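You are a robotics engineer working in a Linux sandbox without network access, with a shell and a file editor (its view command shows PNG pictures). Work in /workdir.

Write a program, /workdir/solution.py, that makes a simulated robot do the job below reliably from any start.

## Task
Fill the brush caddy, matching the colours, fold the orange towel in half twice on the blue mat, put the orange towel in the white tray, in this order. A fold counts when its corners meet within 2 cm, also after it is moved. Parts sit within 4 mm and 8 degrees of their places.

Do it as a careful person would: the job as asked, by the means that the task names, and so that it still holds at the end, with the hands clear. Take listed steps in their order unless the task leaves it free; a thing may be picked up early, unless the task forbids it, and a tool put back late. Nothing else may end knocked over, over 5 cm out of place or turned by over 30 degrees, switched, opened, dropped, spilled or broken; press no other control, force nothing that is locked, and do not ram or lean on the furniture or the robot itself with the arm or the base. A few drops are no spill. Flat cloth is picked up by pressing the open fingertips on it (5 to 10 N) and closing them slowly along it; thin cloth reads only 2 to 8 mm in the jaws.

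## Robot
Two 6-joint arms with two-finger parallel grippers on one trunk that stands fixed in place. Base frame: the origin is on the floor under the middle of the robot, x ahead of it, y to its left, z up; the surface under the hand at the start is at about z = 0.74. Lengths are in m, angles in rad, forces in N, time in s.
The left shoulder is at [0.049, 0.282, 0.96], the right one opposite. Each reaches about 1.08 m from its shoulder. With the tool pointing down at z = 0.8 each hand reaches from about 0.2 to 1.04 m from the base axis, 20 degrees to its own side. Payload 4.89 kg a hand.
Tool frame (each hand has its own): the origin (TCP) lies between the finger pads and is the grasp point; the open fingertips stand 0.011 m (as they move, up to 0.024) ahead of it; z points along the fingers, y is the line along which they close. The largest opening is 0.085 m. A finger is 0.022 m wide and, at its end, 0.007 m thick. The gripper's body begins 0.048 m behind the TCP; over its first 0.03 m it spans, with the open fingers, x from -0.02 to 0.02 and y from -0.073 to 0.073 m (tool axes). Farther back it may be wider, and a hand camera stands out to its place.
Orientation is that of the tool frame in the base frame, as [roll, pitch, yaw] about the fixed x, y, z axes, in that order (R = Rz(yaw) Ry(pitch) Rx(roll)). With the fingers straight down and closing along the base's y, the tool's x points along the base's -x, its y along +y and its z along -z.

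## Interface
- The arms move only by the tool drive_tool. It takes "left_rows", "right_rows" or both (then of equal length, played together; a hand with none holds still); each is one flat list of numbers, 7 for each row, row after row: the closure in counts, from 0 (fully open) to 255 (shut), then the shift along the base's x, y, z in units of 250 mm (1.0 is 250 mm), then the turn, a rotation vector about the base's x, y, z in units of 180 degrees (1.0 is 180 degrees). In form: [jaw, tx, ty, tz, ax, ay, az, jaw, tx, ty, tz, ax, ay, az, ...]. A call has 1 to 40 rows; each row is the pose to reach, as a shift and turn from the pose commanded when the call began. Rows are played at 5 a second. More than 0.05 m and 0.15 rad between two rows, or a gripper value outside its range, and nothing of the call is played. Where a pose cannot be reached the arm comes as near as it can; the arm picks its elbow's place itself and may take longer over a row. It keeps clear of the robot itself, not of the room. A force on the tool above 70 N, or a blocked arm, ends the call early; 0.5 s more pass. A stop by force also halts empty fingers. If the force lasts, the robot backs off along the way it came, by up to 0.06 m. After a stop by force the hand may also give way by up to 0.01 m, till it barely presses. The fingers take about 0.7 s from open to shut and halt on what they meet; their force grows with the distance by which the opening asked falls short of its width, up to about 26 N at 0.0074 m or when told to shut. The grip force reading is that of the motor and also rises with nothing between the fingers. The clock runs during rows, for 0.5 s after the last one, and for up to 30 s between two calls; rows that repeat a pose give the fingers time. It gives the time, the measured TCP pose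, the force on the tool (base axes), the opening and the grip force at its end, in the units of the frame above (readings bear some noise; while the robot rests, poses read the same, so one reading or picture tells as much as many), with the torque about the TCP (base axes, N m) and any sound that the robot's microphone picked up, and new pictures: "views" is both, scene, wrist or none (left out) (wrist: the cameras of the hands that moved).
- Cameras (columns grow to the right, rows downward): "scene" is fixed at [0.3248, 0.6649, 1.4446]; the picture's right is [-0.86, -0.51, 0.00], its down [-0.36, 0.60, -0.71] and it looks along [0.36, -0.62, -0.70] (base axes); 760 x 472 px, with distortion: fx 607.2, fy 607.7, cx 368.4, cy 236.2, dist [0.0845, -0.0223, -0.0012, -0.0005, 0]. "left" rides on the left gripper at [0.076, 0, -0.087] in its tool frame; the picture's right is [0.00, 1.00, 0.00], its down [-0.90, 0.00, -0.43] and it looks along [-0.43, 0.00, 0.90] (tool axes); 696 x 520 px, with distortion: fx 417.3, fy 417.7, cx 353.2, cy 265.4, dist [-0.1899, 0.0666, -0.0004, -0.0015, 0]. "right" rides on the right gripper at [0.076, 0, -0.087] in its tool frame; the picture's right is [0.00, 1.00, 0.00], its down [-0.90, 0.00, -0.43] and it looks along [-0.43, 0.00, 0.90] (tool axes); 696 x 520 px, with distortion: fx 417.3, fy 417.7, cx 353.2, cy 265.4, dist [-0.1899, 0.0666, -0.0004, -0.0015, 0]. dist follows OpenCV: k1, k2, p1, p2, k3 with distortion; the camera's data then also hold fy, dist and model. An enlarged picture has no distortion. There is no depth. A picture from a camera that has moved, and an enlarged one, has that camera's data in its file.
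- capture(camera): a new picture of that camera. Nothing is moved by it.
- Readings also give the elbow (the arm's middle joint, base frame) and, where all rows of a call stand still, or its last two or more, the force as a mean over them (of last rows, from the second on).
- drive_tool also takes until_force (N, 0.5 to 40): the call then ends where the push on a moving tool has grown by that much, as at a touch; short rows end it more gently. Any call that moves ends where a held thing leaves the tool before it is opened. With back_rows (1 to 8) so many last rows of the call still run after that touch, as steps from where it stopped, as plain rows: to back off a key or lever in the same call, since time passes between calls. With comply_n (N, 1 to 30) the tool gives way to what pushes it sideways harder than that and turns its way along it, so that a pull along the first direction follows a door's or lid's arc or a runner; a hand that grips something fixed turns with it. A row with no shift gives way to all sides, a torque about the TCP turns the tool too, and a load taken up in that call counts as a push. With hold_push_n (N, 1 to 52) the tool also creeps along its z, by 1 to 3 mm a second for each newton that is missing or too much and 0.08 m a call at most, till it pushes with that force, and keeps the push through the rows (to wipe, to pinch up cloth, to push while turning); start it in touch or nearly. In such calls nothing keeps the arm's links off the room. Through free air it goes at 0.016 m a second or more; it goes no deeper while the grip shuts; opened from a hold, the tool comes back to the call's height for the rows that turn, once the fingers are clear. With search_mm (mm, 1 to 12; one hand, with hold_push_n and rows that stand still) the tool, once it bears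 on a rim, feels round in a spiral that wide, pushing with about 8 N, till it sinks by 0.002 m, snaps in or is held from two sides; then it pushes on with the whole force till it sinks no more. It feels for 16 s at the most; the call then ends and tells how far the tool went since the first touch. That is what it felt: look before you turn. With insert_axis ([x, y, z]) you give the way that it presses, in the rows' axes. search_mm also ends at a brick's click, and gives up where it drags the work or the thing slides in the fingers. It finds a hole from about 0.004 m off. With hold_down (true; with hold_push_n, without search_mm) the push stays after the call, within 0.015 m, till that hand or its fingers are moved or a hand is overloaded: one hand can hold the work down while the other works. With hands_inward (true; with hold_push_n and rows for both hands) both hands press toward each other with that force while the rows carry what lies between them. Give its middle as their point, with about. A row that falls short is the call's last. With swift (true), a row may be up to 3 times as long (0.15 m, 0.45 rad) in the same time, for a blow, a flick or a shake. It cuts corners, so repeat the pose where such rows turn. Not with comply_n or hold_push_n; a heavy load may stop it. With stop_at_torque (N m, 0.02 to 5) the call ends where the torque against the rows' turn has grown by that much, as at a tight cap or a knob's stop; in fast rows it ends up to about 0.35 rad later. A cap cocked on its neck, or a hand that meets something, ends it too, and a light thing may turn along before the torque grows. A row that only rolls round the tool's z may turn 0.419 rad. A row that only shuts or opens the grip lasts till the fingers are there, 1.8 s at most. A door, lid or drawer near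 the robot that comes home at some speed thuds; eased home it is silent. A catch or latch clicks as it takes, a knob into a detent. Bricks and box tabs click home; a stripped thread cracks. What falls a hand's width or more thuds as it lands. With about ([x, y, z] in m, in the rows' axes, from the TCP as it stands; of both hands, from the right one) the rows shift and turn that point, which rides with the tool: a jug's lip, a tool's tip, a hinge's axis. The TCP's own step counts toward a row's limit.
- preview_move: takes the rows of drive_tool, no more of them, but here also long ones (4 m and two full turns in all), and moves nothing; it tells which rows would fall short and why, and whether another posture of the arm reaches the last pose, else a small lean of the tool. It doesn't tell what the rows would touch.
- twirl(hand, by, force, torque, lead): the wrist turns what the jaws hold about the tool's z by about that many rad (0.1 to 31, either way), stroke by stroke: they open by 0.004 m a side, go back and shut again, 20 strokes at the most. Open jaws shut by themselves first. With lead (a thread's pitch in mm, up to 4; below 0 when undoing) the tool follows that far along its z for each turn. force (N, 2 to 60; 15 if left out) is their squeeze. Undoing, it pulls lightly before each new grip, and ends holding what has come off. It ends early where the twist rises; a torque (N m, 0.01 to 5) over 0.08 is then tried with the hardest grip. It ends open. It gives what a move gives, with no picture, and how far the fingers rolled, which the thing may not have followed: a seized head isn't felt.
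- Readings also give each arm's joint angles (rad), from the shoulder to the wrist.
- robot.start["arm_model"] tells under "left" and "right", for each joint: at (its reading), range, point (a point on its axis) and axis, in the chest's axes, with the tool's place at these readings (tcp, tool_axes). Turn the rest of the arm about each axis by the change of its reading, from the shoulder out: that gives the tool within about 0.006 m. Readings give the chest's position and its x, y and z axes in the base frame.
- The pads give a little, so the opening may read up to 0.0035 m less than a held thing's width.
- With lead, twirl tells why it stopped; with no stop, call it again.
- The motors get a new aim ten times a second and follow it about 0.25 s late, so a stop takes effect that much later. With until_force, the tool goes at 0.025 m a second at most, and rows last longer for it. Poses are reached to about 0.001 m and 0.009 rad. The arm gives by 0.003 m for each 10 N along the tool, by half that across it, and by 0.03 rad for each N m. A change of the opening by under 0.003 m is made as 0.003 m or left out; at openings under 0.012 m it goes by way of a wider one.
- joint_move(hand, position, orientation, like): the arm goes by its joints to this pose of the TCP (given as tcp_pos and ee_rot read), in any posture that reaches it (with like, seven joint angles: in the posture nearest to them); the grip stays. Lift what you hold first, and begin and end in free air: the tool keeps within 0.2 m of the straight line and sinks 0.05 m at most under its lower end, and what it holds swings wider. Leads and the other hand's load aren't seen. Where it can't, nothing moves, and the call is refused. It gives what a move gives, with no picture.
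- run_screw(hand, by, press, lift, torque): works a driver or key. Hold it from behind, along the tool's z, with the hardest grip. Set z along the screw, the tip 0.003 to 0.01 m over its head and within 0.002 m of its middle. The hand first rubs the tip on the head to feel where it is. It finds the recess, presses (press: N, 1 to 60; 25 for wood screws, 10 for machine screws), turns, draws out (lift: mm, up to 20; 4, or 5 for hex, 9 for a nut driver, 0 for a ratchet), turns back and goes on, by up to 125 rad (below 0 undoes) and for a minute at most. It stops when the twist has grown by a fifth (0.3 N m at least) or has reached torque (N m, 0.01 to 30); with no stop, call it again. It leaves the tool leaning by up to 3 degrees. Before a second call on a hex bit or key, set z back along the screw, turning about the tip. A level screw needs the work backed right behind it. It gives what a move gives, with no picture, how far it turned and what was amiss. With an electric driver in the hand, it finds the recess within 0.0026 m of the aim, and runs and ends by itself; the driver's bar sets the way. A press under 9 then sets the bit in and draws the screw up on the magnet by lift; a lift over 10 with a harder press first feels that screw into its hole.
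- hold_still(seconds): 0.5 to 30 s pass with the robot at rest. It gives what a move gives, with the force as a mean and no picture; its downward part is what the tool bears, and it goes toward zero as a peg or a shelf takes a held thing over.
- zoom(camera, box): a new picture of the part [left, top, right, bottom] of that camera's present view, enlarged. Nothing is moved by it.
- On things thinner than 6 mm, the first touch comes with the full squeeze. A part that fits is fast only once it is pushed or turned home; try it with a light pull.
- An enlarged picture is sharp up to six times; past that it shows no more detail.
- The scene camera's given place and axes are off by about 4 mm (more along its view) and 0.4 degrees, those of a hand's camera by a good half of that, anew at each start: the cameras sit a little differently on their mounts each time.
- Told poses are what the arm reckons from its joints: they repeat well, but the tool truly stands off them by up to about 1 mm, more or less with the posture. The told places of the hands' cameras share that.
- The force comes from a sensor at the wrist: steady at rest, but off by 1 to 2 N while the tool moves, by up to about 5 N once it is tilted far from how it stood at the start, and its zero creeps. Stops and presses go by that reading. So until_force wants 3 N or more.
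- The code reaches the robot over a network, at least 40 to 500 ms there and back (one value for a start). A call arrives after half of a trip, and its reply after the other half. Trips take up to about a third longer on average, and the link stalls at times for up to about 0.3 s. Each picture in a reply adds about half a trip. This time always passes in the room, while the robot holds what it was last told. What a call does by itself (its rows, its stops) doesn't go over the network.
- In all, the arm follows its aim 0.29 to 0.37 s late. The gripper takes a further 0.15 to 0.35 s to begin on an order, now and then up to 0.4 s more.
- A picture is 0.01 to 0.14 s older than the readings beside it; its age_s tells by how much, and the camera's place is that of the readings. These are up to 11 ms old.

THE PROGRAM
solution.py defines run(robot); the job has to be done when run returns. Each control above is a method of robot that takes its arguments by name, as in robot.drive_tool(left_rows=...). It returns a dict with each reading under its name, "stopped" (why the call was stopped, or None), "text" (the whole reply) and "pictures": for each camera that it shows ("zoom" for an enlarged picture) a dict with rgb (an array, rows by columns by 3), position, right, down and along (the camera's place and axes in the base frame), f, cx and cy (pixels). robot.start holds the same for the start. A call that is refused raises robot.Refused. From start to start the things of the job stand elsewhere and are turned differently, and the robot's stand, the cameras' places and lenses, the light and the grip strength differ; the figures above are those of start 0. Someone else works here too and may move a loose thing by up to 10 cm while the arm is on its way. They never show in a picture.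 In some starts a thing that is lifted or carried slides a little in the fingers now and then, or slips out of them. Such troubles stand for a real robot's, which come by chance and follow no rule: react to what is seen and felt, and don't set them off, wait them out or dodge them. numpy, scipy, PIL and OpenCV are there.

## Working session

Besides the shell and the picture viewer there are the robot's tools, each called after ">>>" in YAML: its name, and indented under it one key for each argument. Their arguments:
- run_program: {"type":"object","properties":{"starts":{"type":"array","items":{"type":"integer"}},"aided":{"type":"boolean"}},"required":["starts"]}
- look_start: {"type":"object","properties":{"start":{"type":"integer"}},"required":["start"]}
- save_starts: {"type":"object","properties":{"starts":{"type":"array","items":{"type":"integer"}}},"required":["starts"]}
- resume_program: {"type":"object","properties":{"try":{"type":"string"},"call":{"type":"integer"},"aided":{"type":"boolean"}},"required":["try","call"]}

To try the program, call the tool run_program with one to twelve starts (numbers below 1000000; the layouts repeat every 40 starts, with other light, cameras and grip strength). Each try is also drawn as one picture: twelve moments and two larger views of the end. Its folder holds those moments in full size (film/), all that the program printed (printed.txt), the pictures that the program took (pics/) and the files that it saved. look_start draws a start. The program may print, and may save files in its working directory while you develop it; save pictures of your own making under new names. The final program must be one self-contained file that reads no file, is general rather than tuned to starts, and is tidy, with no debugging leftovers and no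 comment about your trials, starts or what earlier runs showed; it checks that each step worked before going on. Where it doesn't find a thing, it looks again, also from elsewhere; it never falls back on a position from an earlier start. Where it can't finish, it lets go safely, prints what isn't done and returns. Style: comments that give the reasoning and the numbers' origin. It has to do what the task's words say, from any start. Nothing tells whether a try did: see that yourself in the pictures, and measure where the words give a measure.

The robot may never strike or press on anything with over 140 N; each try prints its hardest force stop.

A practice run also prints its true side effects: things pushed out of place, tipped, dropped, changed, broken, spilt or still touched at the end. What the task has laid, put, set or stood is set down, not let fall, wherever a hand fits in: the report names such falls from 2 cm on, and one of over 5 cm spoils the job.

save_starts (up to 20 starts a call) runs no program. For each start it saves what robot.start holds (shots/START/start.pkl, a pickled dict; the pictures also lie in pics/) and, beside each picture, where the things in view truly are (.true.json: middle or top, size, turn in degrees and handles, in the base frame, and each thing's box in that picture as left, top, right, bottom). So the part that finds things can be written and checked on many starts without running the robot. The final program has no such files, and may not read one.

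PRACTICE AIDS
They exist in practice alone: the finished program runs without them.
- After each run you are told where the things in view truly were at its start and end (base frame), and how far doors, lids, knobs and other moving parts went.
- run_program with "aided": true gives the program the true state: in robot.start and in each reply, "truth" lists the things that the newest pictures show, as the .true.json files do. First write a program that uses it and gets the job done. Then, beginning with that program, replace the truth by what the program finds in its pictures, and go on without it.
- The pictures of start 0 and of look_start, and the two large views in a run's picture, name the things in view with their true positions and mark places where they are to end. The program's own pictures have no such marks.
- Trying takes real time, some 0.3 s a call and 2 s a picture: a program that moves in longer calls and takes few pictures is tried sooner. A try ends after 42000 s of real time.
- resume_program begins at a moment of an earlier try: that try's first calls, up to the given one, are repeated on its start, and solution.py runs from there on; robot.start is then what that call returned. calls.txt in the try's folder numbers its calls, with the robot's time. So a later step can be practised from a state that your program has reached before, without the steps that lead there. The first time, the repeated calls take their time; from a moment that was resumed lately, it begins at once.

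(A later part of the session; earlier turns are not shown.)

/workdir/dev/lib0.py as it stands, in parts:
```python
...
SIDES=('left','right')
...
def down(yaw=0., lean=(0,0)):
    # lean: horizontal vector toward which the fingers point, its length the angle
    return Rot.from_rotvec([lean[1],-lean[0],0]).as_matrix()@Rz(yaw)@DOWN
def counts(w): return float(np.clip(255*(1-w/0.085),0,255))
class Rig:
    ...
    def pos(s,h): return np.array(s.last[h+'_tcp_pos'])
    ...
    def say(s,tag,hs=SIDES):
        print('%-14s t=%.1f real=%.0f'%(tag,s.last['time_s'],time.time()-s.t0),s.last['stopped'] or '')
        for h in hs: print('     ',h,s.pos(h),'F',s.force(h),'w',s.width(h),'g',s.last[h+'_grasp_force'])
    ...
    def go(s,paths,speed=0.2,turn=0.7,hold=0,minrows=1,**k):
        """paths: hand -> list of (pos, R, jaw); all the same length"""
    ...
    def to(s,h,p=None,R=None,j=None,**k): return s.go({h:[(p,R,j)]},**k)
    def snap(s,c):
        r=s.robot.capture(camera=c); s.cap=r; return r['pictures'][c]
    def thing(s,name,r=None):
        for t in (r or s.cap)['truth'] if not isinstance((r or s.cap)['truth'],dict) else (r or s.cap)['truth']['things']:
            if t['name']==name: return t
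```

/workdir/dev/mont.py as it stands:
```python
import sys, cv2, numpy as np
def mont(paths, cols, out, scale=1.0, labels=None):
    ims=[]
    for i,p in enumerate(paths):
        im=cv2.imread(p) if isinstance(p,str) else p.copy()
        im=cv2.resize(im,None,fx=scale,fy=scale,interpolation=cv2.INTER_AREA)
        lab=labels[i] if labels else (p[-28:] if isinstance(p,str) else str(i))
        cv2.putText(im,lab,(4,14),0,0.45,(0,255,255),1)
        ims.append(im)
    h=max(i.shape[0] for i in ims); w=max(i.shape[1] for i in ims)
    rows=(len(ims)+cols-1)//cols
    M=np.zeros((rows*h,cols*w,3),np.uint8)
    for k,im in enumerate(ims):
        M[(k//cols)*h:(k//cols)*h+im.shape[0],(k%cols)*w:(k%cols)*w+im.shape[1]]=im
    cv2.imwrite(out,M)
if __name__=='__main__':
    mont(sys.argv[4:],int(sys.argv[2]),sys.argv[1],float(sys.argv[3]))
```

```bash
cd /workdir && ls runs/003_start1 runs/003_start1/* | head -60; head -c 3800 runs/003_start1/printed.txt; cat runs/003_start1/calls.txt | cut -c1-200 | head -30
```

```text
runs/003_start1/calls.txt
runs/003_start1/film.png
runs/003_start1/printed.txt
runs/003_start1/solution.py

runs/003_start1:
calls.txt
film
film.png
pics
printed.txt
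solution.py

runs/003_start1/film:
00_0s.png
01_6s.png
02_11s.png
03_18s.png
04_24s.png
05_27s.png
06_29s.png
07_40s.png
08_41s.png
09_44s.png
10_47s.png
11_47s.png

runs/003_start1/pics:
000_left.json
000_left.png
000_right.json
000_right.png
000_scene.json
000_scene.png
019_right.json
019_right.png
019_scene.json
019_scene.png
021_right.json
021_right.png
021_scene.json
021_scene.png
022_right.json
022_right.png
022_scene.json
022_scene.png
023_right.json
023_right.png
023_scene.json
023_scene.png
024_right.json
024_right.png
024_scene.json
024_scene.png
026_scene.json
026_scene.png
/workdir/runs/003_start1 True
{'name': 'orange towel', 'centre': [0.527, -0.15, 0.759], 'corners': [[0.434, -0.095, 0.754], [0.536, -0.297, 0.743], [0.6, -0.252, 0.75], [0.568, -0.034, 0.743]], 'top_z': 0.807, 'own_corners': [[0.462, -0.06, 0.743], [0.452, -0.179, 0.743], [0.536, -0.297, 0.743], [0.512, -0.062, 0.774]], 'lies_open': 0.29}
above          t=2.1 real=1 
      right [ 0.3848 -0.2503  0.7799] F [-0.2  0.1  0.4] w 0.0851 g 0.0
touch 0        t=5.7 real=3 stopped in row 1 (right hand): the force on the tool changed by as much as was asked; the commanded pose now lies on the row's line, as far along as the tool got
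      right [ 0.3849 -0.2499  0.7513] F [ 0.3 -0.1  1.4] w 0.0851 g 0.5
time_s: 5.7
left_tcp_pos: [0.648, 0.2455, 1.0679]
left_ee_rot: [3.141, 0.0, 3.141]
left_contact_force: [0.4, 0.0, -0.5]
left_moment: [0.01, 0.06, 0.0]
left_grip_width: 0.0851
left_grasp_force: 0.0
left_joint angles: [0.068, 0.265, 0.0, 1.461, 1.724, 1.571, 0.068]
left_elbow: [0.1699, 0.4051, 1.3702]
right_tcp_pos: [0.3849, -0.2499, 0.7513]
right_ee_rot: [3.14, 0.0, 3.138]
right_contact_force: [0.3, -0.1, 1.4]
right_moment: [-0.05, -0.03, 0.05]
right_grip_width: 0.0851
right_grasp_force: 0.5
right_joint angles: [0.106, 0.293, 0.0, 2.541, 2.834, 1.569, 0.11]
right_elbow: [0.1811, -0.4, 1.367]
right joints allow a turn about the tool's z of: [2.793, -3.142]
chest position: [0.0001, 0.0, 0.9599]
chest axes: [[1.0, 0.0001, 0.0], [-0.0001, 1.0, -0.0001], [0.0, 0.0001, 1.0]]
stopped in row 1 (right hand): the force on the tool changed by as much as was asked; the commanded pose now lies on the row's line, as far along as the tool got
touch 60       t=9.0 real=5 stopped in row 1 (right hand): the force on the tool changed by as much as was asked; the commanded pose now lies on the row's line, as far along as the tool got
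      right [ 0.3854 -0.2499  0.7581] F [0.2 0.9 1.5] w 0.0651 g 0.0
touch 120      t=12.8 real=7 stopped in row 1 (right hand): the force on the tool changed by as much as was asked; the commanded pose now lies on the row's line, as far along as the tool got
      right [ 0.3844 -0.2502  0.7622] F [0.2 0.3 0.8] w 0.0451 g 0.1
touch 180      t=15.8 real=8 stopped in row 1 (right hand): the force on the tool changed by as much as was asked; the commanded pose now lies on the row's line, as far along as the tool got
      right [ 0.3852 -0.2496  0.7641] F [-0.4  0.1  1.5] w 0.0253 g 0.1
touch 220      t=19.6 real=10 stopped in row 2 (right hand): the force on the tool passed its limit at 70 N (the readings are from after the stop); the commanded pose is now the measured one
      right [ 0.3843 -0.2501  0.7648] F [ 0.1  0.3 -0.2] w 0.0117 g 0.1
touch 255      t=22.8 real=12 stopped in row 2 (right hand): the force on the tool changed by as much as was asked; the commanded pose now lies on the row's line, as far along as the tool got
      right [ 0.3847 -0.25    0.7644] F [0.2 0.  0.5] w 0.0 g 29.3
over           t=26.5 real=15 
      right [ 0.5395 -0.2795  0.8794] F [0.  0.1 0.2] w 0.0495 g 0.0
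touch          t=29.4 real=19 stopped in row 1 (right hand): the force on the tool changed by as much as was asked; the commanded pose now lies on the row's line, as far along as the tool got
      right [ 0.5395 -0.279   0.7651] F [-0.4 -0.6  3.1] w 0.0495 g 0.1
pinch          t=39.5 real=45 
      right [ 0.5405 -0.2779  0.7677] F [0.5 2.5 7.3] w 0.0053 g 10.2
time_s: 39.5
left_tcp_pos: [0.6478, 0.2455, 1.068]
left_ee_rot: [3.141, 0.0, 3.141]
left_contact_force: [0.4, 0.2, -0.3]
left_mean force: [0.29, 0.2, -0.44]
left_moment: [-0.04, 0.06, 0.01]
left_grip_width: 0.0851
left_grasp_force: 0.0
left_joint angles: [0.068, 0.265, 0.0, 1.461, 1.724, 1.571, 0.068]
left_elbow: [0.1699, 0.4051, 1.3702]
right_tcp_pos: [0.5405, -0.2779, 0.7677]
right1 2.1 s drive_tool
2 3.5 s drive_tool
3 5.7 s drive_tool
4 7.1 s drive_tool
5 9.0 s drive_tool
6 11.0 s drive_tool
7 12.8 s drive_tool
8 14.1 s drive_tool
9 15.8 s drive_tool
10 18.0 s drive_tool
11 19.6 s drive_tool
12 21.1 s drive_tool
13 22.8 s drive_tool
14 24.4 s drive_tool
15 26.5 s drive_tool
16 28.0 s drive_tool
17 29.4 s drive_tool
18 39.5 s drive_tool
19 41.0 s drive_tool
20 44.0 s drive_tool
21 46.8 s hold_still
22 46.9 s capture
```

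View /workdir/runs/003_start1/film.png

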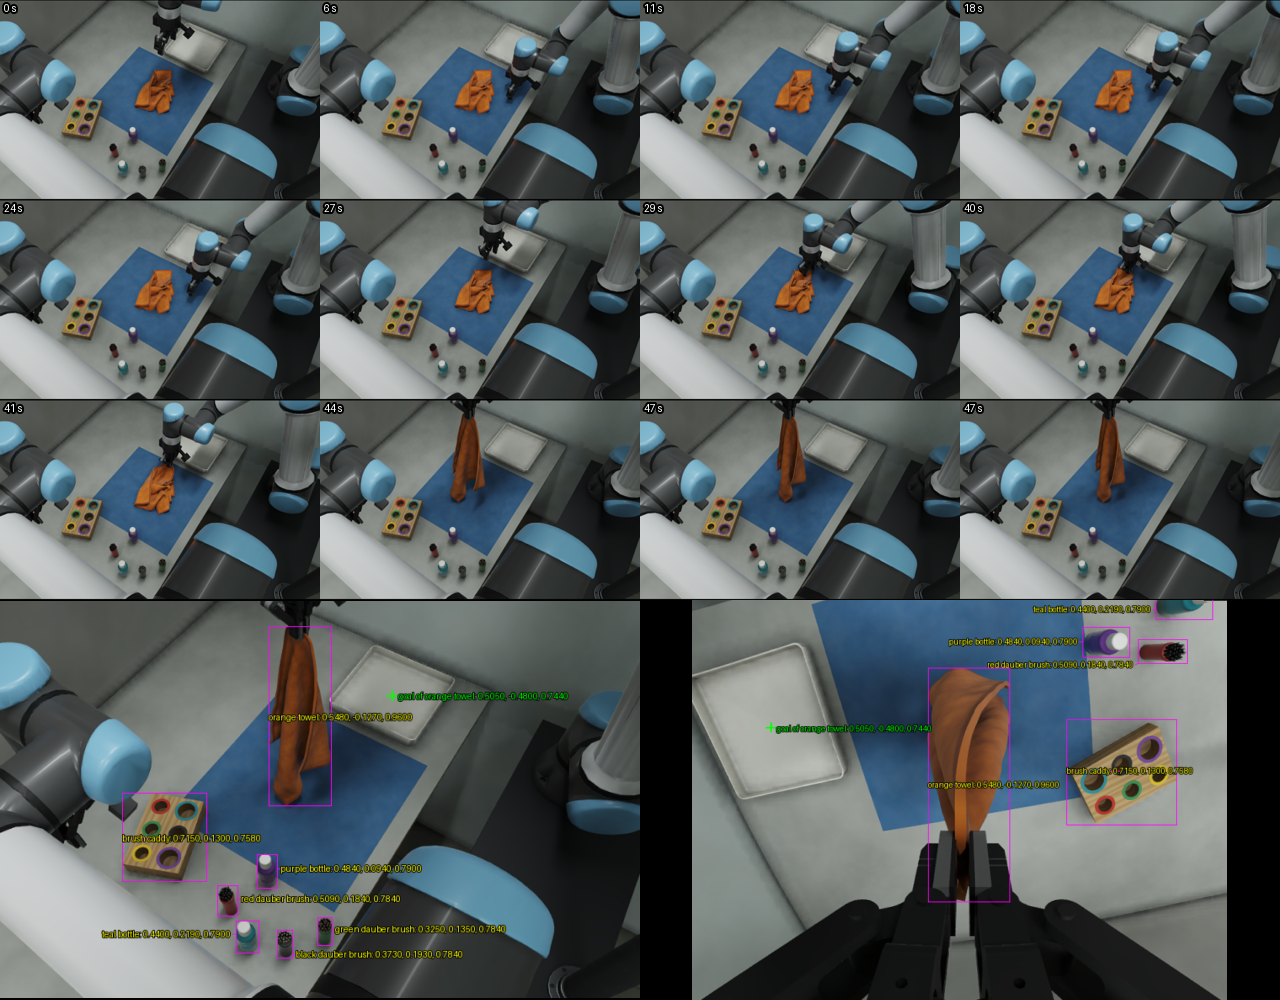

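```bash
cd /workdir && R=runs/003_start1/pics; python3 dev/mont.py view/a.png 2 1 $R/019_right.png $R/021_right.png $R/022_right.png $R/023_right.png
```

```text
(no output)
```

View /workdir/view/a.png

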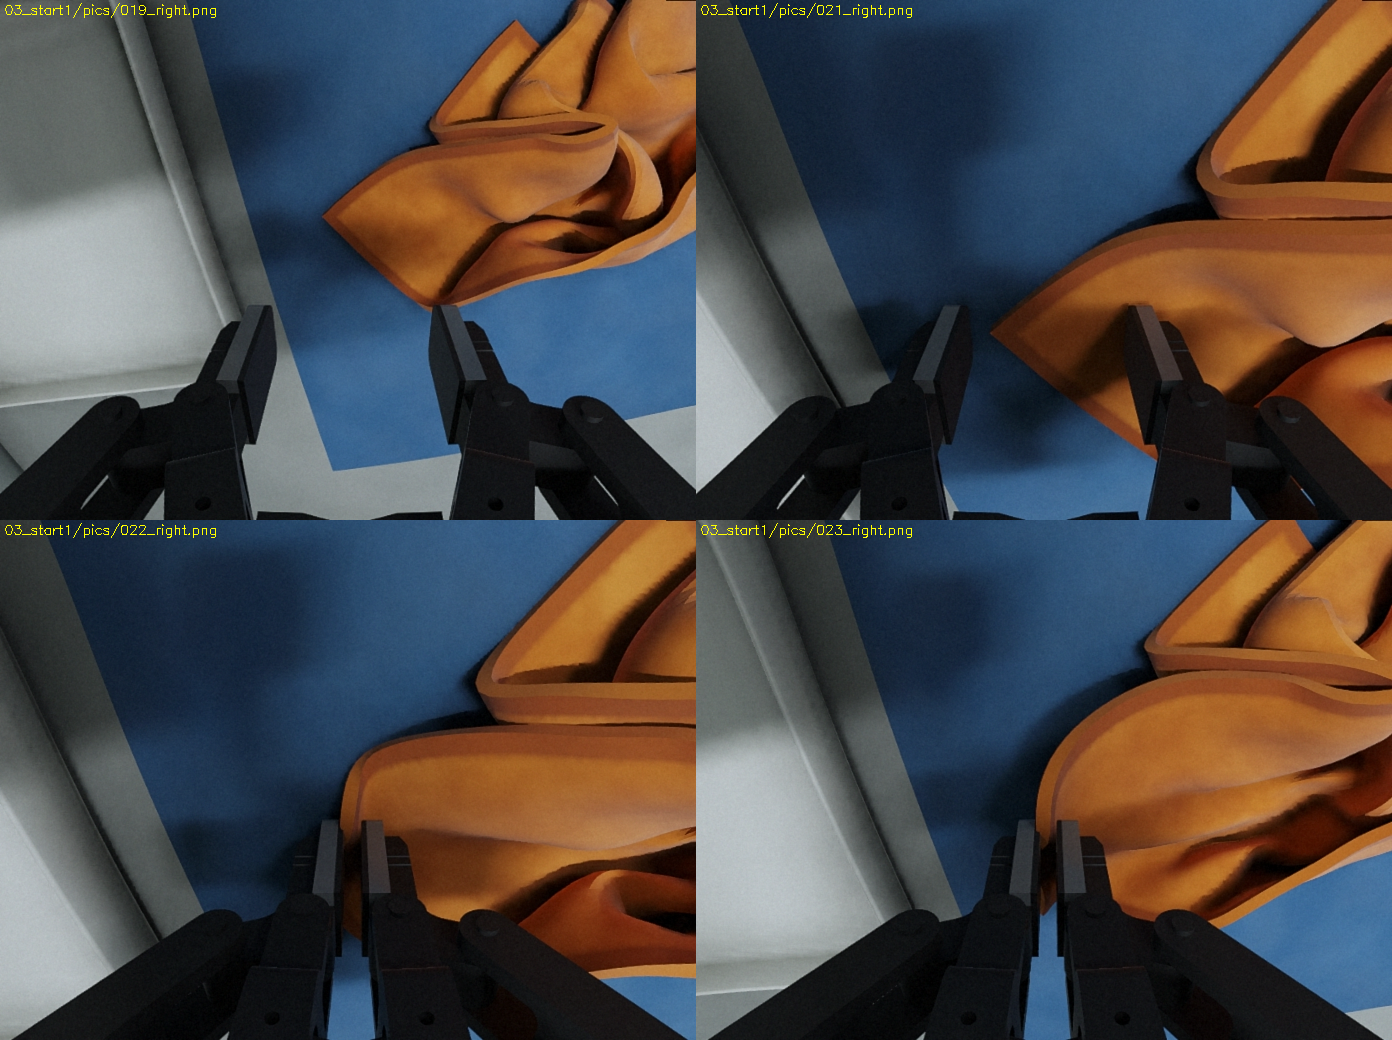

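```bash
cd /workdir && cat >> dev/lib0.py <<'E'
def tip(w): return float(np.interp(w,[0,.012,.025,.045,.065,.085],[.0245,.0247,.024,.0221,.018,.0113]))
def unit(v): v=np.array(v,float); return v/np.linalg.norm(v)
def yaw_for(h,d):
    a=np.arctan2(d[1],d[0])+(np.pi/2 if h=='left' else -np.pi/2)
    return (a+np.pi)%(2*np.pi)-np.pi
def tw(g,tag,cam='scene'):
    g.snap(cam); t=g.thing('orange towel')
    print(tag,'own',t and t['own_corners'],t and t['top_z'],t and t['lies_open'])
    return t and np.array(t['own_corners'])
def pinch(g,spec,w=.04,inner=.032,zc=.004,push=7,slide=.004,n=8,views=None):
    """spec: hand -> (corner xy, inward dir, R)"""
    over={};low={};shut={}
    for h,(c,d,R) in spec.items():
        d=unit(d); q=np.array(c[:2])+d*(inner-w/2)
        z=.74+zc+tip(w)
        over[h]=[([*q,z+.06],R,counts(w)),([*q,z+.015],R,counts(w))]
        low[h]=[([*q,z+.0005],R,counts(w))]
        shut[h]=(q+d*slide)
    g.go(over); g.go(low,speed=.03); g.say('low',list(spec))
    kw={'views':views} if views else {}
    g.go({h:[(None,None,None)] for h in spec},minrows=3,hold_push_n=push); g.say('press',list(spec))
    g.go({h:[([*shut[h],g.pos(h)[2]],None,255)] for h in spec},minrows=n,hold=3,hold_push_n=push,**kw); g.say('pinch',list(spec))
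E
cat > dev/e2.py <<'E'
def run(robot):
    g=Rig(robot)
    oc=tw(g,'start'); mat=np.array(g.thing('blue mat')['top'])
    d=[0,-1]; c=oc[0]
    g.go({'left':[([c[0],c[1],.95],down(yaw_for('left',d)),counts(.04))],'right':[([c[0]-.05,c[1]-.35,1.0],down(-1.),counts(.04))]})
    pinch(g,{'left':(c,d,down(yaw_for('left',d)))},views='wrist')
    p=g.pos('left')
    g.go({'left':[(p+[0,0,.02],None,None),(p+[-.03,.11,.04],down(.5),None)]},speed=.1,views='both'); g.say('pulled')
    oc=tw(g,'pulled'); c=oc[1]; d=[.97,-.1]
    g.to('right',[c[0],c[1],.9],down(yaw_for('right',d)),views='wrist')
    pinch(g,{'right':(c,d,down(yaw_for('right',d)))},views='wrist')
    oc=tw(g,'pinched')
    y=mat[1]-.03; x=mat[0]
    s=.135
    g.go({'left':[(g.pos('left')+[0,0,.03],None,None),([x+.1,y+s,1.12],down(np.pi/4),None)],'right':[(g.pos('right')+[0,0,.05],None,None),([x+.1,y-s,1.12],down(-np.pi/4),None)]},speed=.15,hold=3,views='both'); g.say('hung')
    oc=tw(g,'hung')
    for s in [.14,.145]:
        g.go({'left':[([x+.1,y+s,1.12],None,None)],'right':[([x+.1,y-s,1.12],None,None)]},hold=2); g.say('hung %g'%s)
        oc=tw(g,'hung')
    s=.14
    W=[(x+.1,1.07),(x-.12,.81),(x-.17,.775)]
    g.go({'left':[([a,y+s,z],None,None) for a,z in W],'right':[([a,y-s,z],None,None) for a,z in W]},speed=.12,views='both'); g.say('laid')
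    oc=tw(g,'laid')
    g.go({h:[(None,None,counts(.04)),(g.pos(h)+[0,0,.05],None,None)] for h in SIDES},speed=.1)
    g.go({'left':[([x-.15,y+.3,1.05],down(0),0)],'right':[([x-.05,y,1.1],down(0),0)]},views='both')
    oc=tw(g,'free')
E
cat dev/lib0.py dev/e2.py > solution.py
```

```text
(no output)
```

>>> run_program:
  starts: [22]
  aided: true

```text
start 22: the program ran to its end; ended at 46 s after 25 calls; force stops 0; side effects: none; picture: runs/004_start22/film.png
truly, at the start (base frame, m): brush caddy middle [0.839, 0.147, 0.758], turned 55.0 degrees; red dauber brush middle [0.586, 0.222, 0.784], turned -59.0 degrees; green dauber brush middle [0.6, 0.275, 0.784], turned -179.0 degrees; yellow dauber brush middle [0.777, 0.288, 0.784], turned -39.0 degrees; black dauber brush middle [0.52, 0.282, 0.784], turned 22.0 degrees; teal bottle middle [0.717, 0.325, 0.79], turned 38.0 degrees; purple bottle middle [0.652, 0.43, 0.79], turned -142.0 degrees; orange towel middle [0.659, -0.094, 0.759], its own corners [[0.612, 0.005, 0.743], [0.579, -0.113, 0.743], [0.637, -0.237, 0.743], [0.663, -0.001, 0.761]], 29% lying open; blue mat top [0.695, -0.08, 0.74], turned 90.0 degrees; tray top [0.655, -0.43, 0.744], turned -90.0 degrees; white tray middle [0.655, -0.43, 0.755], turned -90.0 degrees
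truly, at the end (base frame, m): brush caddy middle [0.839, 0.147, 0.758], turned 55.0 degrees; red dauber brush middle [0.586, 0.222, 0.784], turned -59.0 degrees; green dauber brush middle [0.6, 0.275, 0.784], turned -179.0 degrees; yellow dauber brush middle [0.777, 0.288, 0.784], turned -39.0 degrees; black dauber brush middle [0.52, 0.282, 0.784], turned 22.0 degrees; teal bottle middle [0.717, 0.325, 0.79], turned 38.0 degrees; purple bottle middle [0.652, 0.43, 0.79], turned -142.0 degrees; orange towel middle [0.701, 0.009, 0.754], its own corners [[0.536, 0.039, 0.751], [0.751, 0.051, 0.763], [0.655, -0.123, 0.743], [0.821, 0.054, 0.782]], 40% lying open; blue mat top [0.695, -0.08, 0.74], turned 90.0 degrees; tray top [0.655, -0.43, 0.744], turned -90.0 degrees
start own [[0.612, 0.005, 0.743], [0.579, -0.113, 0.743], [0.637, -0.237, 0.743], [0.663, -0.001, 0.761]] 0.809 0.29
low            t=6.0 real=9 
      left [ 0.6122 -0.0071  0.769 ] F [-1.7  0.   4.9] w 0.0405 g 0.5
press          t=7.4 real=14 
      left [ 0.6123 -0.0075  0.7685] F [-2.4  0.   6.2] w 0.0405 g 1.0
pinch          t=15.6 real=55 
      left [ 0.6119 -0.011   0.7693] F [-2.2  1.9  7.8] w 0.0036 g 4.3
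pulled         t=17.8 real=65 
      left [0.5815 0.0991 0.8069] F [-1.7 -0.6 -0.1] w 0.0036 g 3.0
      right [ 0.5616 -0.3447  0.9999] F [-0.6  0.5 -0.2] w 0.0405 g 0.0
pulled own [[0.58, 0.099, 0.784], [0.572, -0.097, 0.743], [0.637, -0.237, 0.743], [0.682, 0.01, 0.758]] 0.8 0.4
low            t=23.4 real=84 
      right [ 0.5854 -0.0988  0.7724] F [ 0.2 -1.6 12.2] w 0.042 g 2.6
press          t=24.7 real=89 
      right [ 0.585  -0.0987  0.7735] F [-0.5 -1.3  8.4] w 0.0411 g 1.3
pinch          t=28.1 real=104 
      right [ 0.5875 -0.0977  0.7743] F [ 0.8 -0.4  6.6] w 0.0 g 16.7
pinched own [[0.58, 0.098, 0.784], [0.557, -0.092, 0.743], [0.64, -0.24, 0.743], [0.681, 0.011, 0.758]] 0.791 0.42
hung           t=32.4 real=121 
      left [0.7891 0.0274 1.1124] F [-1.3  1.2 -0.2] w 0.0032 g 3.2
      right [ 0.7947 -0.2458  1.1162] F [-0.2  0.5 -0.3] w 0.0 g 16.0
hung own [[0.788, 0.027, 1.09], [0.833, 0.023, 0.776], [0.682, -0.133, 0.743], [0.848, 0.085, 0.787]] 1.09 0.27
hung 0.14      t=33.7 real=126 
      left [0.7891 0.029  1.1135] F [-1.  -0.1 -0.4] w 0.0032 g 2.9
      right [ 0.7945 -0.2498  1.1206] F [ 0.   0.2 -0.3] w 0.0 g 16.2
hung own [[0.788, 0.028, 1.091], [0.834, 0.022, 0.777], [0.682, -0.133, 0.743], [0.845, 0.085, 0.787]] 1.091 0.27
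hung 0.145     t=34.8 real=130 
      left [0.7911 0.0319 1.1163] F [-1.2  0.2 -0.7] w 0.0032 g 3.0
      right [ 0.7946 -0.2549  1.1192] F [-0.3  0.7 -0.6] w 0.0 g 16.7
hung own [[0.79, 0.031, 1.094], [0.833, 0.023, 0.78], [0.682, -0.133, 0.743], [0.844, 0.086, 0.788]] 1.094 0.27
laid           t=40.2 real=152 stopped in row 21 (left hand): the held thing left the tool; the commanded pose is now the measured one
      left [0.5252 0.0301 0.7748] F [-1.3  0.2  0.5] w 0.0 g 16.9
      right [ 0.5255 -0.25    0.7755] F [-0.2  0.4  0.4] w 0.0 g 16.2
laid own [[0.536, 0.042, 0.748], [0.751, 0.051, 0.763], [0.655, -0.123, 0.743], [0.821, 0.054, 0.782]] 0.782 0.41
free own [[0.536, 0.039, 0.751], [0.751, 0.051, 0.763], [0.655, -0.123, 0.743], [0.821, 0.054, 0.782]] 0.782 0.4
```

```bash
cd /workdir && R=runs/004_start22/pics; ls $R/*.png | tr '\n' ' ' | sed "s#$R/##g"; python3 dev/mont.py view/a.png 3 0.75 $(ls $R/*left.png $R/*right.png | sort | sed -n 3,11p)
```

```text
000_left.png 000_right.png 000_scene.png 001_scene.png 007_left.png 009_left.png 009_scene.png 010_scene.png 011_right.png 016_right.png 017_scene.png 018_left.png 018_right.png 018_scene.png 019_scene.png 021_scene.png 023_scene.png 024_left.png 024_right.png 024_scene.png 025_scene.png 027_left.png 027_right.png 027_scene.png 028_scene.png 
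```

View /workdir/view/a.png

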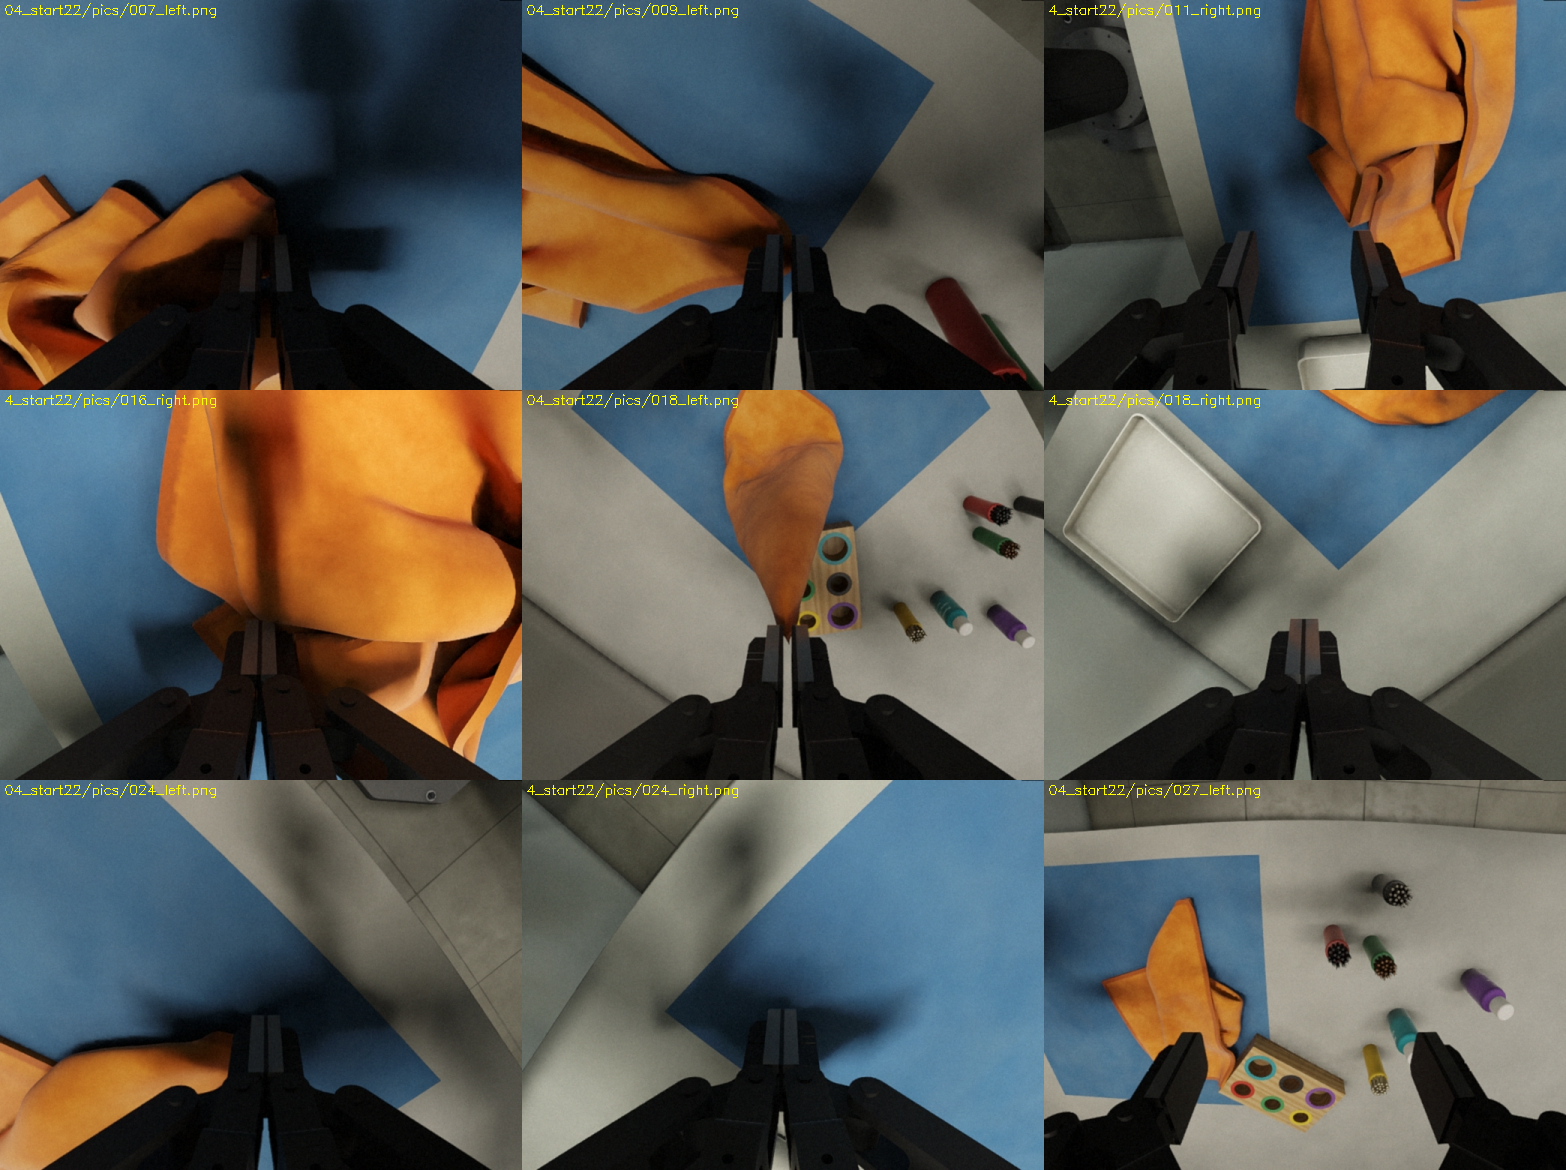

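```bash
cd /workdir && pip list 2>/dev/null | head -30; cat >> dev/lib0.py <<'E'
def pinch(g,spec,w=.05,inner=.045,zc=.004,push=7,slide=0.,n=4,views=None,tilt=0.05):
    """spec: hand -> (corner xy, inward dir, yaw)"""
    over={};low={};shut={}
    for h,(c,d,yaw) in spec.items():
        d=unit(d); q=np.array(c[:2])+d*(inner-w/2-tilt*tip(w))
        R=down(yaw,d*tilt)
        z=.74+zc+tip(w)-tilt*w/2
        over[h]=[([*q,z+.06],R,counts(w)),([*q,z+.012],R,counts(w))]
        low[h]=[([*q,z+.001],R,counts(w))]
        shut[h]=(q+d*slide)
    g.go(over); g.go(low,speed=.02); g.say('low',list(spec))
    kw={'views':views} if views else {}
    g.go({h:[(None,None,None)] for h in spec},minrows=3,hold_push_n=push); g.say('press',list(spec))
    g.go({h:[(None if not slide else [*shut[h],g.pos(h)[2]],None,255)] for h in spec},minrows=n,hold=1,hold_push_n=push,**kw); g.say('pinch',list(spec))
E
cat > dev/e2.py <<'E'
def run(robot):
    g=Rig(robot)
    oc=tw(g,'start'); mat=np.array(g.thing('blue mat')['top'])
    d=np.array([.55,-.83]); c=oc[1][:2]+np.array([.83,.55])*.006
    g.go({'left':[([c[0],c[1],.95],down(yaw_for('left',d)),counts(.04))],'right':[([c[0],c[1]-.35,1.0],down(-.6),counts(.04))]})
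    pinch(g,{'left':(c,d,yaw_for('left',d))},views='wrist')
    p=g.pos('left')
    g.go({'left':[(p+[0,0,.02],None,None),(p+[-.05,.08,.08],down(.3),None)]},speed=.1,views='wrist'); g.say('pulled')
    oc=tw(g,'pulled'); c=oc[2]; d=[.55,.83]
    g.to('right',[c[0],c[1],.9],down(yaw_for('right',d)),views='wrist')
    pinch(g,{'right':(c,d,yaw_for('right',d))},views='wrist')
    y=mat[1]-.03; x=mat[0]
    s=.13
    g.go({h:[(g.pos(h)+[0,0,.03],None,None)] for h in SIDES})
    g.go({'left':[([x+.1,y+s,1.12],down(0),None)],'right':[([x+.1,y-s,1.12],down(-np.pi/4),None)]},speed=.15,hold=3,views='both'); g.say('hung')
    oc=tw(g,'hung')
    for s in [.135,.14]:
        g.go({'left':[([x+.1,y+s,1.12],None,None)],'right':[([x+.1,y-s,1.12],None,None)]},hold=2); g.say('hung %g'%s)
    oc=tw(g,'hung')
    s=.135
    W=[(x+.1,1.07),(x-.12,.81),(x-.17,.775)]
    g.go({'left':[([a,y+s,z],None,None) for a,z in W],'right':[([a,y-s,z],None,None) for a,z in W]},speed=.12,views='both'); g.say('laid')
    oc=tw(g,'laid')
    g.go({h:[(None,None,counts(.04)),(g.pos(h)+[0,0,.05],None,None)] for h in SIDES},speed=.1)
    g.go({'left':[([x-.15,y+.3,1.05],down(0),0)],'right':[([x-.05,y,1.1],down(0),0)]},views='both')
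    oc=tw(g,'free')
E
cat dev/lib0.py dev/e2.py > solution.py
```

```text
(no output)
```

>>> run_program:
  starts: [22]
  aided: true

```text
start 22: the program ran to its end; ended at 47 s after 24 calls; force stops 0; side effects: none; picture: runs/005_start22/film.png
truly, at the start (base frame, m): brush caddy middle [0.839, 0.147, 0.758], turned 55.0 degrees; red dauber brush middle [0.586, 0.222, 0.784], turned -59.0 degrees; green dauber brush middle [0.6, 0.275, 0.784], turned -179.0 degrees; yellow dauber brush middle [0.777, 0.288, 0.784], turned -39.0 degrees; black dauber brush middle [0.52, 0.282, 0.784], turned 22.0 degrees; teal bottle middle [0.717, 0.325, 0.79], turned 38.0 degrees; purple bottle middle [0.652, 0.43, 0.79], turned -142.0 degrees; orange towel middle [0.659, -0.094, 0.759], its own corners [[0.612, 0.005, 0.743], [0.579, -0.113, 0.743], [0.637, -0.237, 0.743], [0.663, -0.001, 0.761]], 29% lying open; blue mat top [0.695, -0.08, 0.74], turned 90.0 degrees; tray top [0.655, -0.43, 0.744], turned -90.0 degrees; white tray middle [0.655, -0.43, 0.755], turned -90.0 degrees
truly, at the end (base frame, m): brush caddy middle [0.839, 0.147, 0.758], turned 55.0 degrees; red dauber brush middle [0.586, 0.222, 0.784], turned -59.0 degrees; green dauber brush middle [0.6, 0.275, 0.784], turned -179.0 degrees; yellow dauber brush middle [0.777, 0.288, 0.784], turned -39.0 degrees; black dauber brush middle [0.52, 0.282, 0.784], turned 22.0 degrees; teal bottle middle [0.717, 0.325, 0.79], turned 38.0 degrees; purple bottle middle [0.652, 0.43, 0.79], turned -142.0 degrees; orange towel middle [0.64, -0.1, 0.744], its own corners [[0.795, 0.063, 0.747], [0.511, 0.039, 0.743], [0.484, -0.257, 0.743], [0.792, -0.251, 0.743]], 95% lying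 open; blue mat top [0.695, -0.08, 0.74], turned 90.0 degrees; tray top [0.655, -0.43, 0.744], turned -90.0 degrees
start own [[0.612, 0.005, 0.743], [0.579, -0.113, 0.743], [0.637, -0.237, 0.743], [0.663, -0.001, 0.761]] 0.809 0.29
low            t=6.2 real=11 
      left [ 0.5943 -0.1256  0.7651] F [-1.   0.3  0.6] w 0.0503 g 0.0
press          t=7.6 real=16 
      left [ 0.5949 -0.1262  0.7629] F [-0.9 -0.4  5.5] w 0.0508 g 1.3
pinch          t=12.0 real=39 
      left [ 0.5955 -0.126   0.7674] F [ 0.9 -1.8  7.8] w 0.0048 g 20.7
pulled         t=14.2 real=51 
      left [ 0.5443 -0.0459  0.8432] F [-0.7 -0.4  0.1] w 0.0044 g 20.4
      right [ 0.577  -0.4256  1.0119] F [-0.5  0.6  0.1] w 0.0405 g 0.1
pulled own [[0.62, 0.032, 0.744], [0.54, -0.046, 0.821], [0.65, -0.247, 0.743], [0.679, 0.008, 0.753]] 0.833 0.37
low            t=19.5 real=70 
      right [ 0.6607 -0.2312  0.7649] F [-0.6  0.1  0.7] w 0.0503 g 0.1
press          t=20.9 real=77 
      right [ 0.6607 -0.2312  0.7627] F [-1.5  0.4  5.5] w 0.0508 g 0.6
pinch          t=28.3 real=119 
      right [ 0.661  -0.2306  0.7672] F [0.5 2.1 6.9] w 0.006 g 7.4
hung           t=33.2 real=143 
      left [0.7844 0.0176 1.1098] F [-1.  -0.3 -0.4] w 0.0044 g 20.7
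      right [ 0.7949 -0.2401  1.1196] F [ 0.   0.1 -0.3] w 0.0041 g 20.8
hung own [[0.836, 0.044, 0.815], [0.781, 0.018, 1.087], [0.794, -0.241, 1.098], [0.819, -0.25, 0.812]] 1.109 0.13
hung 0.135     t=34.5 real=150 
      left [0.7864 0.0201 1.1121] F [-1.8 -0.1  0.5] w 0.0044 g 20.8
      right [ 0.7951 -0.2448  1.12  ] F [-0.5  1.2 -0.8] w 0.0041 g 21.0
hung 0.14      t=35.4 real=155 
      left [0.7886 0.0242 1.1152] F [-1.  -4.  -0.6] w 0.0044 g 20.8
      right [ 0.7954 -0.2487  1.12  ] F [-0.1  3.6 -0.6] w 0.0041 g 20.6
hung own [[0.836, 0.052, 0.818], [0.785, 0.025, 1.092], [0.795, -0.25, 1.098], [0.8, -0.257, 0.81]] 1.11 0.09
laid           t=40.6 real=187 
      left [0.5256 0.0252 0.7757] F [-0.4 -2.8  1.1] w 0.0044 g 20.9
      right [ 0.5252 -0.2455  0.7772] F [-0.5  2.4  4.3] w 0.0041 g 20.5
laid own [[0.795, 0.063, 0.747], [0.522, 0.026, 0.753], [0.525, -0.246, 0.755], [0.792, -0.251, 0.743]] 0.767 0.87
free own [[0.795, 0.063, 0.747], [0.511, 0.039, 0.743], [0.484, -0.257, 0.743], [0.792, -0.251, 0.743]] 0.773 0.95
```

View /workdir/runs/005_start22/film.png

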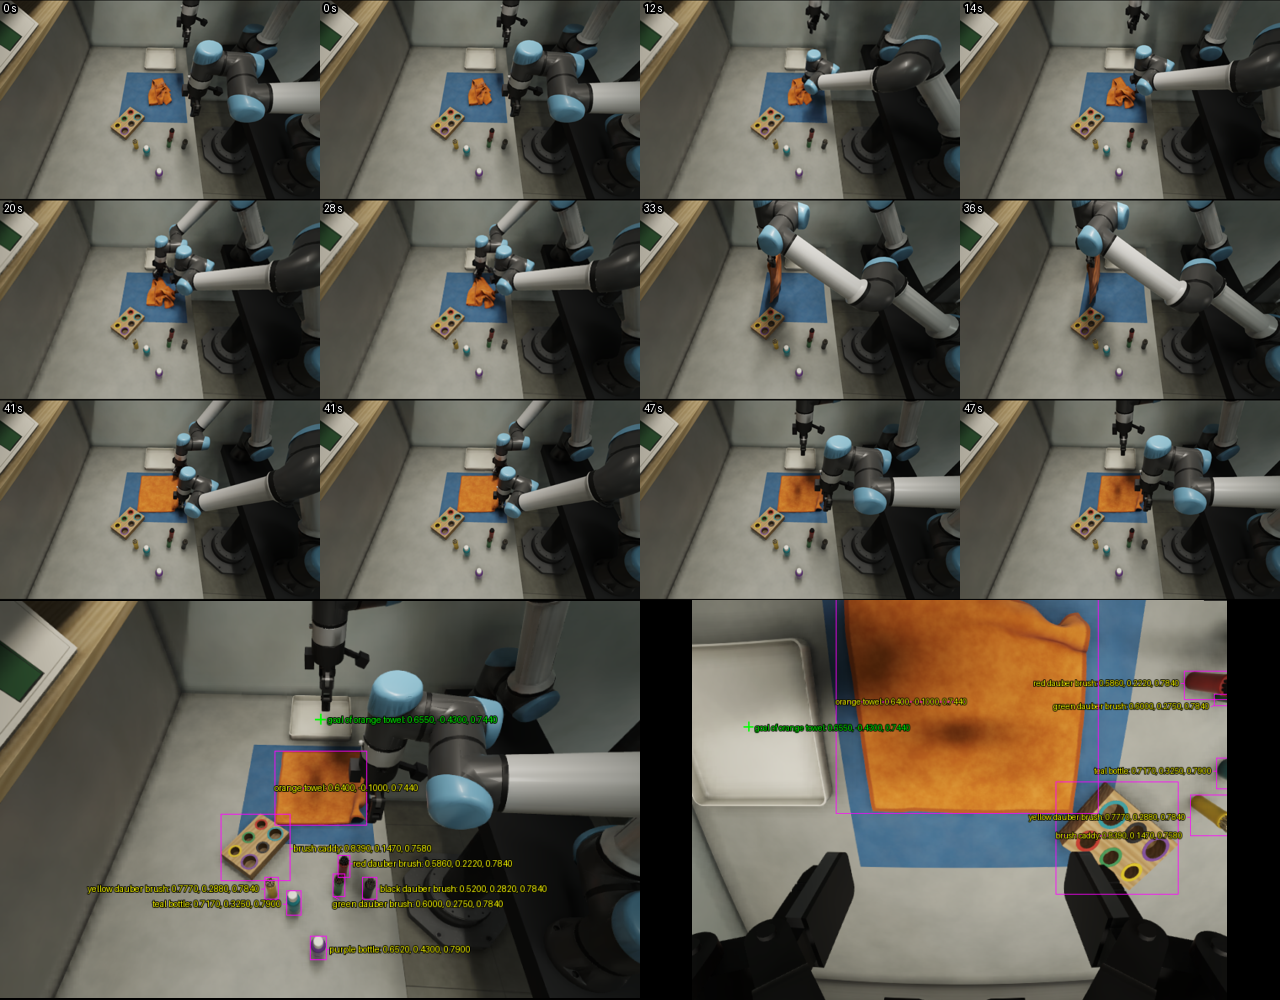

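```bash
cd /workdir; tail -5 runs/005_start22/calls.txt; python3 -c "
import pkgutil
print([m.name for m in pkgutil.iter_modules() if 'site-packages' in str(m.module_finder)])"; which gcc g++ cc
```

```text
20 40.6 s drive_tool
21 40.9 s capture
22 44.0 s drive_tool
23 46.7 s drive_tool
24 47.0 s capture
['OpenGL', 'PIL', 'absl', 'etils', 'fsspec', 'glfw', 'importlib_resources', 'mujoco', 'numpy', 'scipy', 'typing_extensions', 'zipp']which: no gcc in (/usr/local/sbin:/usr/local/bin:/usr/sbin:/usr/bin:/sbin:/bin)
which: no g++ in (/usr/local/sbin:/usr/local/bin:/usr/sbin:/usr/bin:/sbin:/bin)
which: no cc in (/usr/local/sbin:/usr/local/bin:/usr/sbin:/usr/bin:/sbin:/bin)
```

```bash
cd /workdir && R=runs/005_start22/pics; ls $R/*.png | tr '\n' ' ' | sed "s#$R/##g"; python3 dev/mont.py view/a.png 3 0.75 $(ls $R/*left.png $R/*right.png | sort | sed -n '3,4p;6,13p')
```

```text
000_left.png 000_right.png 000_scene.png 001_scene.png 007_left.png 009_left.png 010_scene.png 011_right.png 016_right.png 019_left.png 019_right.png 019_scene.png 020_scene.png 023_scene.png 024_left.png 024_right.png 024_scene.png 025_scene.png 027_left.png 027_right.png 027_scene.png 028_scene.png 
```

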